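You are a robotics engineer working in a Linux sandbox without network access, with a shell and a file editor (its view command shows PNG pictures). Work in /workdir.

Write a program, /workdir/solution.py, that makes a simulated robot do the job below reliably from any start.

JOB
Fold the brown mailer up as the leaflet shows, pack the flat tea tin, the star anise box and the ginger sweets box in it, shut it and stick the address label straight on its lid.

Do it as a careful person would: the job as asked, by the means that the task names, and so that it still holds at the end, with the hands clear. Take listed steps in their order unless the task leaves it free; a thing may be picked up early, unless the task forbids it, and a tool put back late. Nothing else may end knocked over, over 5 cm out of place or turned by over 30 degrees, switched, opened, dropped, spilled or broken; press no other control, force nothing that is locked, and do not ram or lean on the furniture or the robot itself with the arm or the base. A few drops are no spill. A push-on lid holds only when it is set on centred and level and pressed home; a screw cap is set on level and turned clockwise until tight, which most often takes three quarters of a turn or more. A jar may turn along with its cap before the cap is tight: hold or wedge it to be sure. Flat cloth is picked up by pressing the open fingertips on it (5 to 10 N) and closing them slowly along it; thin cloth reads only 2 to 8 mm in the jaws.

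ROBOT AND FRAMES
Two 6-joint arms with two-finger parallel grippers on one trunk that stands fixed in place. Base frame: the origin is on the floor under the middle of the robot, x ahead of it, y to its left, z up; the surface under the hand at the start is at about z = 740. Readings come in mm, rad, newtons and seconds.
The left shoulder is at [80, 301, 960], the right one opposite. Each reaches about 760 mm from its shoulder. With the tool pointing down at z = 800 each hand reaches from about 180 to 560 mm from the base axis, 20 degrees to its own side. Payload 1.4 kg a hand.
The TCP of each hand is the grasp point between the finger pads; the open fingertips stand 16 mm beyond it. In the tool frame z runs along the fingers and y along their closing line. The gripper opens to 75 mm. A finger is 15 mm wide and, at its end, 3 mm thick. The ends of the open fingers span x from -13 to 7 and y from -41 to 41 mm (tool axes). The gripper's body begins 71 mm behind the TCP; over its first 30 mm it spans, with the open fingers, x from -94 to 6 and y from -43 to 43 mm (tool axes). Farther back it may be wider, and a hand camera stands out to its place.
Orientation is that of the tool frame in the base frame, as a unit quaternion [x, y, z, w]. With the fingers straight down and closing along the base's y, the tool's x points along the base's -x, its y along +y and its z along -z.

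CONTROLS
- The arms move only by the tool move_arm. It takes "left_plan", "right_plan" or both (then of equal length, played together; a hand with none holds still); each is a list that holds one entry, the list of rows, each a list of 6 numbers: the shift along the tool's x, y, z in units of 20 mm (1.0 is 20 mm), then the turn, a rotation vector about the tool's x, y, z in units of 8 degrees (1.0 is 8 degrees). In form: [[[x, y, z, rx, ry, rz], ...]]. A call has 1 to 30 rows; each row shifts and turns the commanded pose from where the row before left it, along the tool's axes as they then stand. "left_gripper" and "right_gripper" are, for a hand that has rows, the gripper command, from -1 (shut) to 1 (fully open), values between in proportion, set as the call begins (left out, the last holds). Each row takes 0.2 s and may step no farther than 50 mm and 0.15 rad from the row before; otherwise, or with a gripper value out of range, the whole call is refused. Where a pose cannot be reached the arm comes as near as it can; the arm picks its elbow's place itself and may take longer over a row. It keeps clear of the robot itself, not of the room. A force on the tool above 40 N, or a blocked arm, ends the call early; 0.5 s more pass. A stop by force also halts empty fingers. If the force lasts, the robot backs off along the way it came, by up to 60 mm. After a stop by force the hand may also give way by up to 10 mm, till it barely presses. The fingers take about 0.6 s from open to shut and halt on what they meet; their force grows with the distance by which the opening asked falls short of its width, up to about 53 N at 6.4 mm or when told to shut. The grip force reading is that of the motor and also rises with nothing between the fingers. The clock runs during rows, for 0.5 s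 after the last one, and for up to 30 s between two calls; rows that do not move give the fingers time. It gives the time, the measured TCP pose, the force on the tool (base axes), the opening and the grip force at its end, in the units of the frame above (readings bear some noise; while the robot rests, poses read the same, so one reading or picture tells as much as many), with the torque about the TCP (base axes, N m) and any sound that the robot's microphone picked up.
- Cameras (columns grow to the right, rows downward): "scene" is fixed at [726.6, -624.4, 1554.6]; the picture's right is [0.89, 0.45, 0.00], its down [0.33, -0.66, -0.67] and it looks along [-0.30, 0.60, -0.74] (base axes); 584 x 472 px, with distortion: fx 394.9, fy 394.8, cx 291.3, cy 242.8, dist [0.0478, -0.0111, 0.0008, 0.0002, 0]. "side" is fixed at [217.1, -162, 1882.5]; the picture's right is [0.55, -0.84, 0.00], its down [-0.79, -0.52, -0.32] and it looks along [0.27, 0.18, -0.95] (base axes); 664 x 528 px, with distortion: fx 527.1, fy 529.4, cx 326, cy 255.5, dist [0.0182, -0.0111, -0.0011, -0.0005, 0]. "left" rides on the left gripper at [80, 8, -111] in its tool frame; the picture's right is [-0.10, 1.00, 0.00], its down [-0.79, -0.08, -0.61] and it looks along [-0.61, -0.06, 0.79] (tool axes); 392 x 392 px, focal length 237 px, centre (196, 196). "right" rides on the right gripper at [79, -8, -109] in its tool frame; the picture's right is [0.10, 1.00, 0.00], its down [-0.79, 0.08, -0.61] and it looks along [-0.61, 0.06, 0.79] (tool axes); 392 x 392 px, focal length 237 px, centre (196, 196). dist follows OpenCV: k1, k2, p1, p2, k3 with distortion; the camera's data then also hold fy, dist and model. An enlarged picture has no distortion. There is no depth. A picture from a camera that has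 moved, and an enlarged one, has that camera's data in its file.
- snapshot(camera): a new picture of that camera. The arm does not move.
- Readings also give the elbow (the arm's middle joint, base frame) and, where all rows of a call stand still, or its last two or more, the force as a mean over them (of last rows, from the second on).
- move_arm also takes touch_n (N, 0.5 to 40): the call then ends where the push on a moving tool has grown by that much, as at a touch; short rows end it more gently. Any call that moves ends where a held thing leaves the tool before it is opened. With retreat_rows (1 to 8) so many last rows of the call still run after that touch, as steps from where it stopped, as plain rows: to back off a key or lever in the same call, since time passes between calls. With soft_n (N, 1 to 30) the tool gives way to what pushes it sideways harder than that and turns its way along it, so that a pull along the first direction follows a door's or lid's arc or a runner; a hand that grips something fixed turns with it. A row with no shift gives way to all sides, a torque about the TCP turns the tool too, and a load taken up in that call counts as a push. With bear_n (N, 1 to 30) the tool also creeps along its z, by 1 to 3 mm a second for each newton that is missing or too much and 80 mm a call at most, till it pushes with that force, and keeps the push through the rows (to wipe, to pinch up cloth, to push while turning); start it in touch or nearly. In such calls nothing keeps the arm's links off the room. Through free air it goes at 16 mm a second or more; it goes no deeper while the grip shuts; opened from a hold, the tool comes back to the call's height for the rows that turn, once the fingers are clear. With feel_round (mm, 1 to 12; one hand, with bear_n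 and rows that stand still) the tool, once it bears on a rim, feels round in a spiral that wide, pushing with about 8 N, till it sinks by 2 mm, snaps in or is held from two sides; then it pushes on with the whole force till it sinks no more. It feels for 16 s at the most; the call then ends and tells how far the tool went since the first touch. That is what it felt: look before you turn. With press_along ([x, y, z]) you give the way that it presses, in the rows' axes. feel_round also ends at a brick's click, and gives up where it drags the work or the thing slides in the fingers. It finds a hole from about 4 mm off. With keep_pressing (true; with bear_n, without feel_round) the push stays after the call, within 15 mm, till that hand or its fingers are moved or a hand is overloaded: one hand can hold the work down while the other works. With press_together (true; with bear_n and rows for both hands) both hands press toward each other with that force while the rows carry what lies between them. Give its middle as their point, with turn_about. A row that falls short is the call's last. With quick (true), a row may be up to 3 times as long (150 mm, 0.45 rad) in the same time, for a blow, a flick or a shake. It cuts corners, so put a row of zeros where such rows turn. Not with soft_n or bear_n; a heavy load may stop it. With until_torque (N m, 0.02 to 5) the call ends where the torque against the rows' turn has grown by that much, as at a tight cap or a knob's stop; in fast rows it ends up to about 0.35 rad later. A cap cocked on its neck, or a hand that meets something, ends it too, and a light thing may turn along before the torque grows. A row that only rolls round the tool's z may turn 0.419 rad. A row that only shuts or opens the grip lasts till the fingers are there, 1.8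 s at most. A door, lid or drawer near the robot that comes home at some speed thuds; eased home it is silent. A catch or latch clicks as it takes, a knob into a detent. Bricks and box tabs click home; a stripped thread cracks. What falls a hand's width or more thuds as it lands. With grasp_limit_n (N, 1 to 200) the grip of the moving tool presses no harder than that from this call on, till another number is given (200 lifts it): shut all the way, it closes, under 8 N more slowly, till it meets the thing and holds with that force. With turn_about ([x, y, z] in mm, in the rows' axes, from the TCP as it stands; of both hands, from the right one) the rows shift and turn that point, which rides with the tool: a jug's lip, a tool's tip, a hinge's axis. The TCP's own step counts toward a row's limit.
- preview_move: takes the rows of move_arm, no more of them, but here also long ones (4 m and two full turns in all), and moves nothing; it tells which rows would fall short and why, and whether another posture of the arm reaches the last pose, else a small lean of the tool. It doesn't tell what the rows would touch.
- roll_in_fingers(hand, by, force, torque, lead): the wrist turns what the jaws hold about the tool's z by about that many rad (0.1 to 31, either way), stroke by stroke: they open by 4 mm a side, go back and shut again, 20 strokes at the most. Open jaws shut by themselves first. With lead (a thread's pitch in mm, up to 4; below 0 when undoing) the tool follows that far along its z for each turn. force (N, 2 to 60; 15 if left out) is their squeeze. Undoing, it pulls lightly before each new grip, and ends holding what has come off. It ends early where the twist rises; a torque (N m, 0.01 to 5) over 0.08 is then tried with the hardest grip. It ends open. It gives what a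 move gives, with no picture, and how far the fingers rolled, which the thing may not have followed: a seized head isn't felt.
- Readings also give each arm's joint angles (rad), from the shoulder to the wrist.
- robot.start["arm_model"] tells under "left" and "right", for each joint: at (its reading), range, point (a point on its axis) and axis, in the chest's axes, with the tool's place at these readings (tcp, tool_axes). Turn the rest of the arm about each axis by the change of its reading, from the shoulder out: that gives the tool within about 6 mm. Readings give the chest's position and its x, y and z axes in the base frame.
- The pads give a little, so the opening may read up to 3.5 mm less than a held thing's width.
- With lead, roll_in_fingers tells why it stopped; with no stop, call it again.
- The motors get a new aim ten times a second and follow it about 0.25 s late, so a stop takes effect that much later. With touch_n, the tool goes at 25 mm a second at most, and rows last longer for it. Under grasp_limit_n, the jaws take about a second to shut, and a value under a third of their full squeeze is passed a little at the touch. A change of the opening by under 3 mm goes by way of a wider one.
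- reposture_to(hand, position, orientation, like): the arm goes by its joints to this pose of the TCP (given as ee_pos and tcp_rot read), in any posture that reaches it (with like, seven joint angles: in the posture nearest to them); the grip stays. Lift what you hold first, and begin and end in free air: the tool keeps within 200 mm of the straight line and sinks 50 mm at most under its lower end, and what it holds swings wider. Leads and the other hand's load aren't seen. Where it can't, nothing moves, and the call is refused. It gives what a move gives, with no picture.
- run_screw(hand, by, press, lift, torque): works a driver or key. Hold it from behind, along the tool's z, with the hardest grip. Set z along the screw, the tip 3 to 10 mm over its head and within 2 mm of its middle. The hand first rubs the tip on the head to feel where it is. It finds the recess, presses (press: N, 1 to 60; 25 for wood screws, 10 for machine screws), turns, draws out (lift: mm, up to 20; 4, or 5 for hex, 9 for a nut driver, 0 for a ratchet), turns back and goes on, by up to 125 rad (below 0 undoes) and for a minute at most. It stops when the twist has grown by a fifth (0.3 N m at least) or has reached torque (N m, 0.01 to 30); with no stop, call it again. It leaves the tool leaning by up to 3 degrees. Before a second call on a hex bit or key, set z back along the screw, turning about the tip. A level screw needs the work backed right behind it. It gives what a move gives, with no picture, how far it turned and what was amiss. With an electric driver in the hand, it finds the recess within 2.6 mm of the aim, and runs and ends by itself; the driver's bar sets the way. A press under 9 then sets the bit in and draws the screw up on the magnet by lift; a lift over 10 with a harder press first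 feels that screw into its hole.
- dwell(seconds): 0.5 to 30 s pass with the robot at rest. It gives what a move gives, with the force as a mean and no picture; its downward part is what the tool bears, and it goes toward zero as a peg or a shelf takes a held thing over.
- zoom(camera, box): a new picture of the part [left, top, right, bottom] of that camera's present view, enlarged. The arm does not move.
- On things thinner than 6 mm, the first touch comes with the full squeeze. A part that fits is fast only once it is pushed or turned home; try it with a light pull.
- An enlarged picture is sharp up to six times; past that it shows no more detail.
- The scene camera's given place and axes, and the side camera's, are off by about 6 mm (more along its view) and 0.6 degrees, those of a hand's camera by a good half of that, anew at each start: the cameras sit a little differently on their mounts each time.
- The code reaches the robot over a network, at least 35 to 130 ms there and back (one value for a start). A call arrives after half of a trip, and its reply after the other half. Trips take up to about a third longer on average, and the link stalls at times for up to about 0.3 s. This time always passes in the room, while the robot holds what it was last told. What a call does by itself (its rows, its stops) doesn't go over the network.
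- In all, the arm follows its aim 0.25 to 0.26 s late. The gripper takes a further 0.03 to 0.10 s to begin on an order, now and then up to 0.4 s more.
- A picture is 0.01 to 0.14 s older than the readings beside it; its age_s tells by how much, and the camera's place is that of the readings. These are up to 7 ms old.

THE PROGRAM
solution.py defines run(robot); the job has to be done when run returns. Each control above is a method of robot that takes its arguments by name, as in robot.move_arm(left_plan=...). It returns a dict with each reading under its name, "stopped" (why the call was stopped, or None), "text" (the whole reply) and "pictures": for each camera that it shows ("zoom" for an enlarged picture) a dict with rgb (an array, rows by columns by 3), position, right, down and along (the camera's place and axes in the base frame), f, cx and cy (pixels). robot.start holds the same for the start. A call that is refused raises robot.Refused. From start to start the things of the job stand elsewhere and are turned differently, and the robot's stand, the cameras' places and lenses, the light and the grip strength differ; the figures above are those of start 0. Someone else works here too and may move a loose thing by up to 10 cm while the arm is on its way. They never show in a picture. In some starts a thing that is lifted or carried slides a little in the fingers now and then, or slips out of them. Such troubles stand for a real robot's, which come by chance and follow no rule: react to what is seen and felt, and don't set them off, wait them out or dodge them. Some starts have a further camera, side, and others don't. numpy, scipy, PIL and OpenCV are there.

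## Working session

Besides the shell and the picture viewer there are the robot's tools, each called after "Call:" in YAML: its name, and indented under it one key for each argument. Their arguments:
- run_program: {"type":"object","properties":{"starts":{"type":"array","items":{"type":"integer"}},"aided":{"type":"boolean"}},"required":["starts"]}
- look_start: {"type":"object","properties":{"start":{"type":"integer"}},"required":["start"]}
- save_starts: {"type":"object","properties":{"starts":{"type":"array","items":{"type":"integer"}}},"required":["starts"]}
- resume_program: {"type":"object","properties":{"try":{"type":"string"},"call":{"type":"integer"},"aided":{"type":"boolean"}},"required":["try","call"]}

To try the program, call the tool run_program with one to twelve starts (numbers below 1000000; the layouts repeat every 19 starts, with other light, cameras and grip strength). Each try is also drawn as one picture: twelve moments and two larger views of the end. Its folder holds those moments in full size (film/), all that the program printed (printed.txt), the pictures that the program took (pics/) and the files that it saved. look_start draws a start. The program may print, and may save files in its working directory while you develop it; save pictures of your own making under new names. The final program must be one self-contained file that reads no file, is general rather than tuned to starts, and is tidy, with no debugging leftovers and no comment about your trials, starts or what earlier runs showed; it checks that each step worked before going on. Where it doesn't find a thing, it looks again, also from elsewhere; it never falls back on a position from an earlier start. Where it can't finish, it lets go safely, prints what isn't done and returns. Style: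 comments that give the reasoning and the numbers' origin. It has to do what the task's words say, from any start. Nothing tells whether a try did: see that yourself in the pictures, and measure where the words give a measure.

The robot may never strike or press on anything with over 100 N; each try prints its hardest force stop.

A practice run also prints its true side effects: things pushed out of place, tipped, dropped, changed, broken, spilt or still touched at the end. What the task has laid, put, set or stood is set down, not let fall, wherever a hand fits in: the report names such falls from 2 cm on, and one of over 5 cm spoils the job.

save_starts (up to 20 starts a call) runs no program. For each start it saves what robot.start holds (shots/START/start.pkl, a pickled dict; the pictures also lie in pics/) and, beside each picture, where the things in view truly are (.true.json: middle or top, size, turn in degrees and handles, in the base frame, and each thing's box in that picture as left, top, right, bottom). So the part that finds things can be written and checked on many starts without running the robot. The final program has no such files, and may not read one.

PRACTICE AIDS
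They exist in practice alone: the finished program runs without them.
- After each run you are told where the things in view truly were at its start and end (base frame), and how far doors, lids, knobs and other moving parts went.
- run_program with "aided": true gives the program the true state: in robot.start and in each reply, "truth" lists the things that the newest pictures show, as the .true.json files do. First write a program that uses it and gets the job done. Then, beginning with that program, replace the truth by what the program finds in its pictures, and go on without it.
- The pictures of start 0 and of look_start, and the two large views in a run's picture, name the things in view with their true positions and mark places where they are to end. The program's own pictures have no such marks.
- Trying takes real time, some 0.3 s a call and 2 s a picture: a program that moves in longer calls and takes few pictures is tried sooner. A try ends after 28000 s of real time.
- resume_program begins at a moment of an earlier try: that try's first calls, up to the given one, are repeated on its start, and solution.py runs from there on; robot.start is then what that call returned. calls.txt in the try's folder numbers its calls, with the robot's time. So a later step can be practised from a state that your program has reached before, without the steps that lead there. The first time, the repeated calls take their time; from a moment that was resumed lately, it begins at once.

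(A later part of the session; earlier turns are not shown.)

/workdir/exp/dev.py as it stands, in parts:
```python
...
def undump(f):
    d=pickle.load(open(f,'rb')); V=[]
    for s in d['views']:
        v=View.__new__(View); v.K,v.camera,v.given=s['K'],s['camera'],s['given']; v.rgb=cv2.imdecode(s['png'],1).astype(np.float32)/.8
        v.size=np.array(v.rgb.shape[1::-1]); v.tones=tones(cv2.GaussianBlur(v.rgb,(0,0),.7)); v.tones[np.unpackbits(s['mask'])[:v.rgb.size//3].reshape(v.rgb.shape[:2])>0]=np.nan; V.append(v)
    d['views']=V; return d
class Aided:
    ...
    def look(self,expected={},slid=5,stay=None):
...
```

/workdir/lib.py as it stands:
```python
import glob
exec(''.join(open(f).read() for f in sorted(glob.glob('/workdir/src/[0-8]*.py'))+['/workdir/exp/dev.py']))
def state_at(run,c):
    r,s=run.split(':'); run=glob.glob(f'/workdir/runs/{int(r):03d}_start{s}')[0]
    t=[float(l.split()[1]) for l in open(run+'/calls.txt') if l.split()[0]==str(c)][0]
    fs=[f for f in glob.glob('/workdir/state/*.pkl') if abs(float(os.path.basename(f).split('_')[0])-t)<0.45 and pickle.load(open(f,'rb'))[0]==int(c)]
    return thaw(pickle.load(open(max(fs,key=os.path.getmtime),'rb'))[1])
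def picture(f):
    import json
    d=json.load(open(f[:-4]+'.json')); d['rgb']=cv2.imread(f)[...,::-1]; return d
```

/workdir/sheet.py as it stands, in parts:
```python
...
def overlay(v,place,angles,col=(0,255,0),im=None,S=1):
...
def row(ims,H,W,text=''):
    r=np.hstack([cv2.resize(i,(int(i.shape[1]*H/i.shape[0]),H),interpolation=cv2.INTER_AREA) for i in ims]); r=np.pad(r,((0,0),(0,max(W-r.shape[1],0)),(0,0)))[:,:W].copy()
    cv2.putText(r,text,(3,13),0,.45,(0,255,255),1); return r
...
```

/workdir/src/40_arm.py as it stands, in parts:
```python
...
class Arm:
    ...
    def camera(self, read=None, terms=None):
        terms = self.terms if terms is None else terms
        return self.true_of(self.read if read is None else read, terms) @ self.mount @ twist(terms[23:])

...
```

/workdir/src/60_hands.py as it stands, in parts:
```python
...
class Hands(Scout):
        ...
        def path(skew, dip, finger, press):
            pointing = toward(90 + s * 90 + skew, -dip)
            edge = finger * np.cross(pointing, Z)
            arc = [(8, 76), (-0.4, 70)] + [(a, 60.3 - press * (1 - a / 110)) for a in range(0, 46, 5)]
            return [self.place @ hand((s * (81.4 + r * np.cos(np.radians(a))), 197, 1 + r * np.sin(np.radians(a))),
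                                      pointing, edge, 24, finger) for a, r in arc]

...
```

View /workdir/v/s1.png

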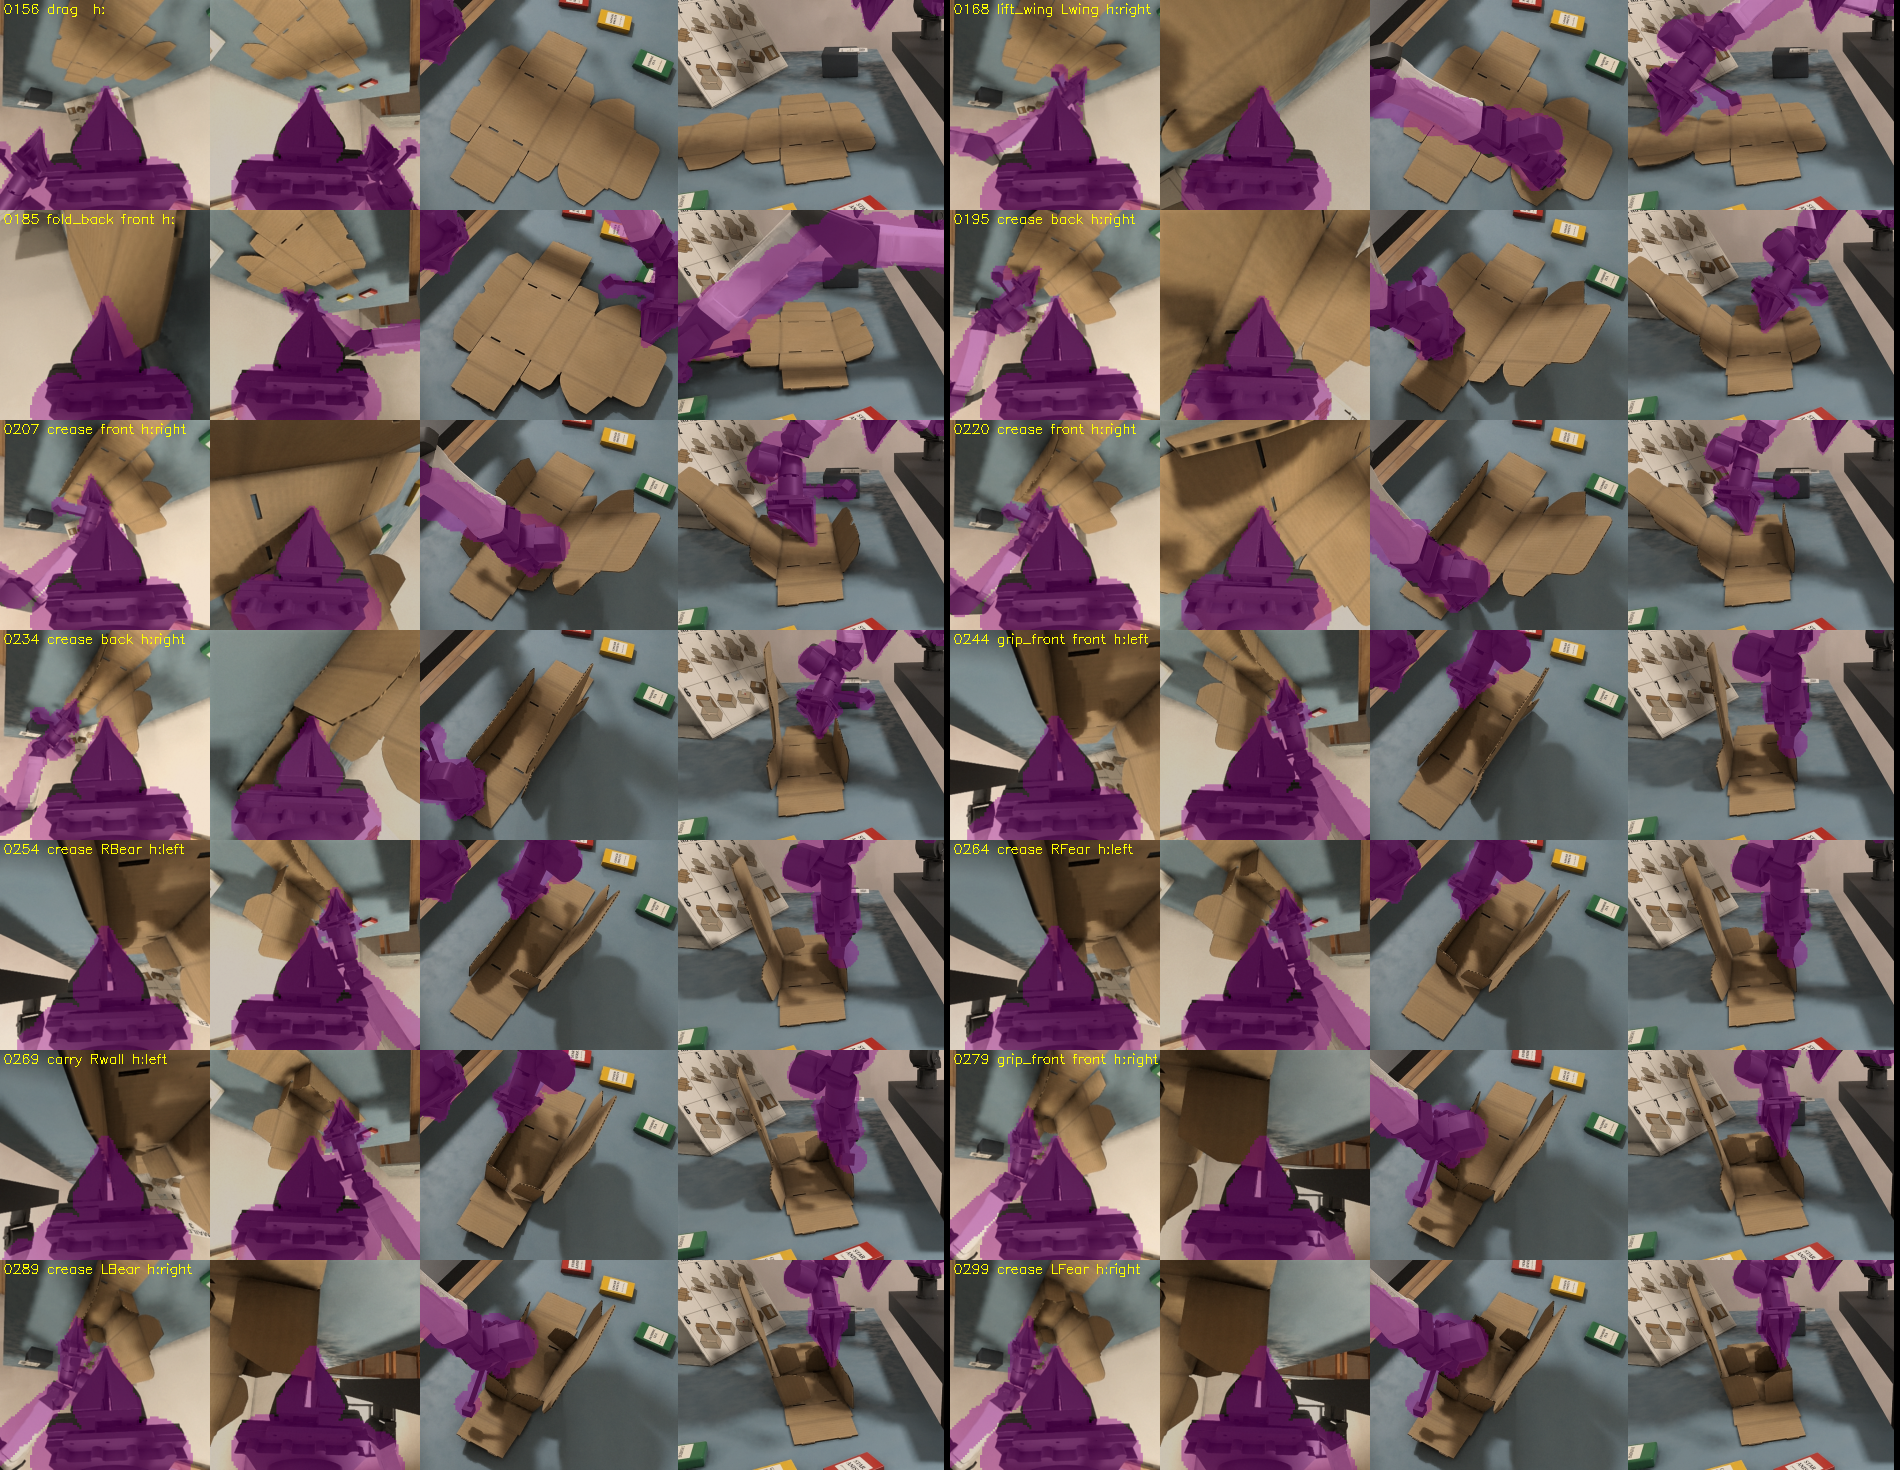

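View /workdir/v/s2.png

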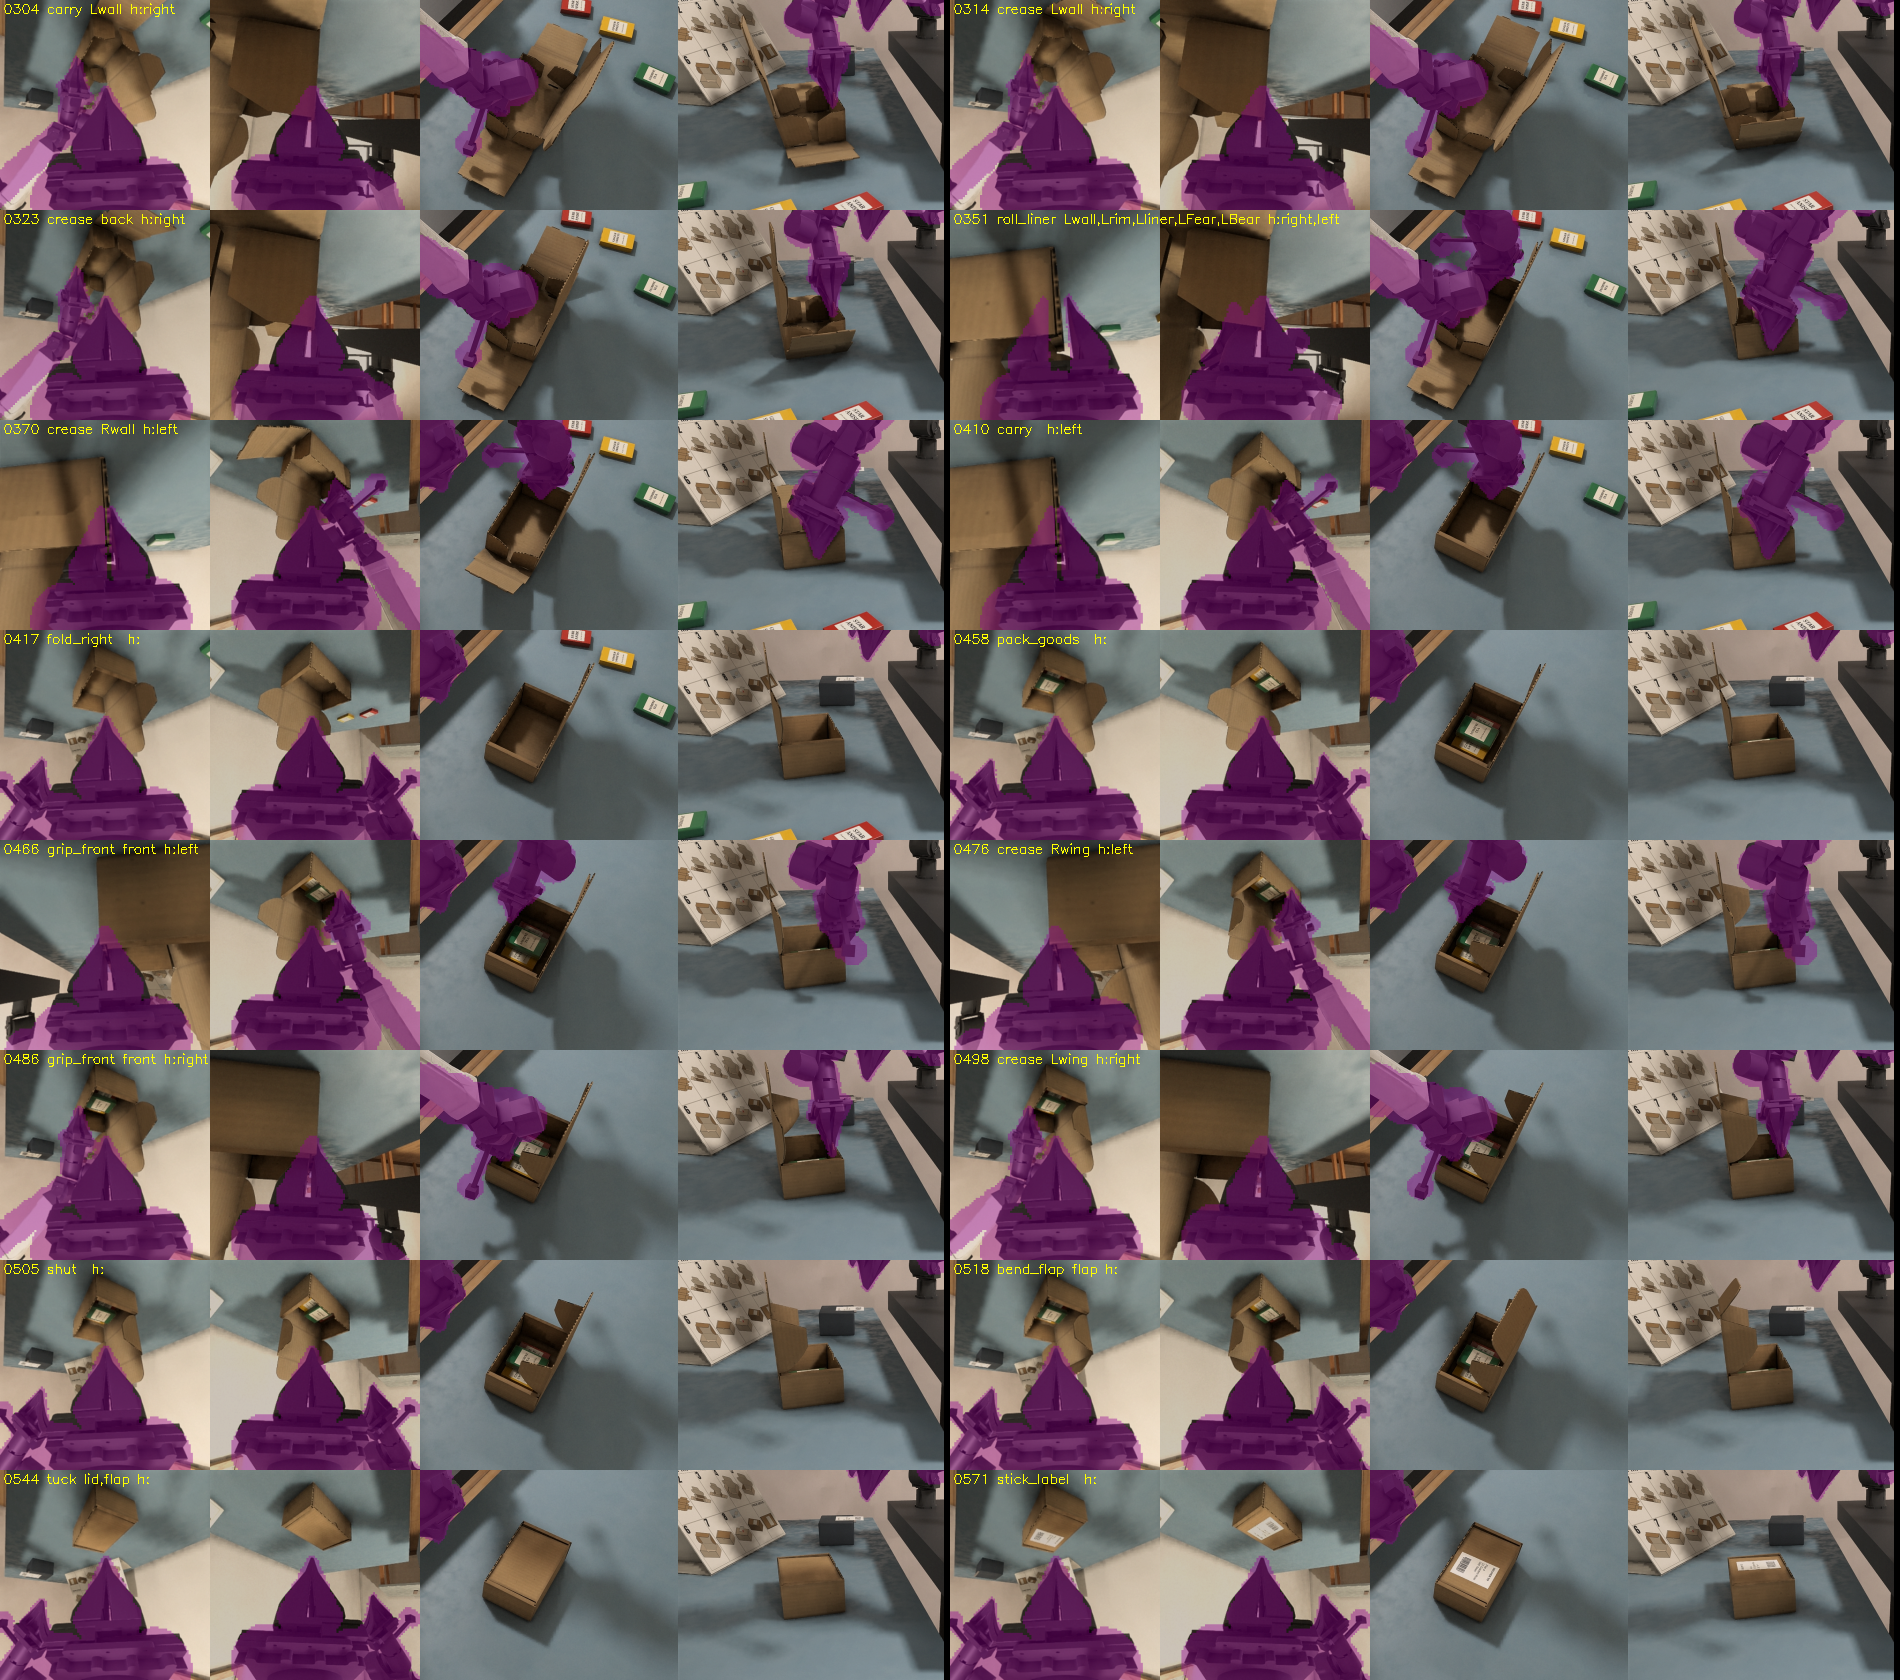

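```bash
cd /workdir; cat > /tmp/a.py <<'E'
import sys; sys.path.insert(0,'/workdir')
from sheet import *
R=[]
for f,idx in (('231738-1048_0301',(0,2,3)),('231737-1446_0300',(0,2,3)),('231737-3252_0318',(1,2,3))):
    g=sorted(glob.glob('looks/'+f[:12]+'*look.pkl')); g=min(g,key=lambda x:abs(int(x[-13:-9])-int(f[-4:]))); d=undump(g)
    print(g,d['who'],d['expected'],[v.size for v in d['views']],[np.round(v.K[0,0]/np.linalg.norm(v.camera[:3,3]-d['place'][:3,3]),2) for v in d['views']])
    R.append(row([overlay(d['views'][i],d['place'],d['angles'],S=1.4) for i in idx if i<len(d['views'])],560,1950))
cv2.imwrite('v/s1.png',np.vstack(R))
E
python3 /tmp/a.py; for s in 39 41 45 47 50 56; do echo $s $(grep -a 'found' runs/052_start$s/log.txt | awk '{print $2}' | uniq -c | awk '{printf "%s%s ",$1,$2}'); done
```

```text
looks/231738-1048_0300_look.pkl crease {'left back ear': np.float64(83.16000000000001)} [array([392, 392]), array([392, 392]), array([584, 475]), array([664, 524])] [np.float64(0.53), np.float64(1.24), np.float64(0.95), np.float64(1.15)]
looks/231737-1446_0299_look.pkl crease {'left back ear': np.float64(83.16000000000001)} [array([392, 392]), array([392, 392]), array([584, 475]), array([664, 524])] [np.float64(0.52), np.float64(1.22), np.float64(0.96), np.float64(1.1)]
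looks/231737-3252_0318_look.pkl crease {'right back ear': np.float64(83.16000000000001)} [array([392, 392]), array([392, 392]), array([584, 475]), array([664, 524])] [np.float64(1.17), np.float64(0.52), np.float64(0.98), np.float64(1.12)]
39 1star 1ginger 1flat 1feeder 1leafle 3flat 2star 4ginger 2star 3flat 1feeder
41 1star 1ginger 1flat 1feeder 1leafle 2star 2ginger 3flat 2ginger 2star 2flat 1feeder
45 1star 1ginger 1flat 1feeder 1leafle 3flat 3ginger
47 1star 1ginger 1flat 1feeder 1leafle 2flat 2star 2ginger 1raise_walls
50 1star 1ginger 1flat 1feeder 1leafle 2star 4ginger 2star 2flat 1feeder
56 1star 1ginger 1flat 1feeder 1leafle 2ginger 2flat
```

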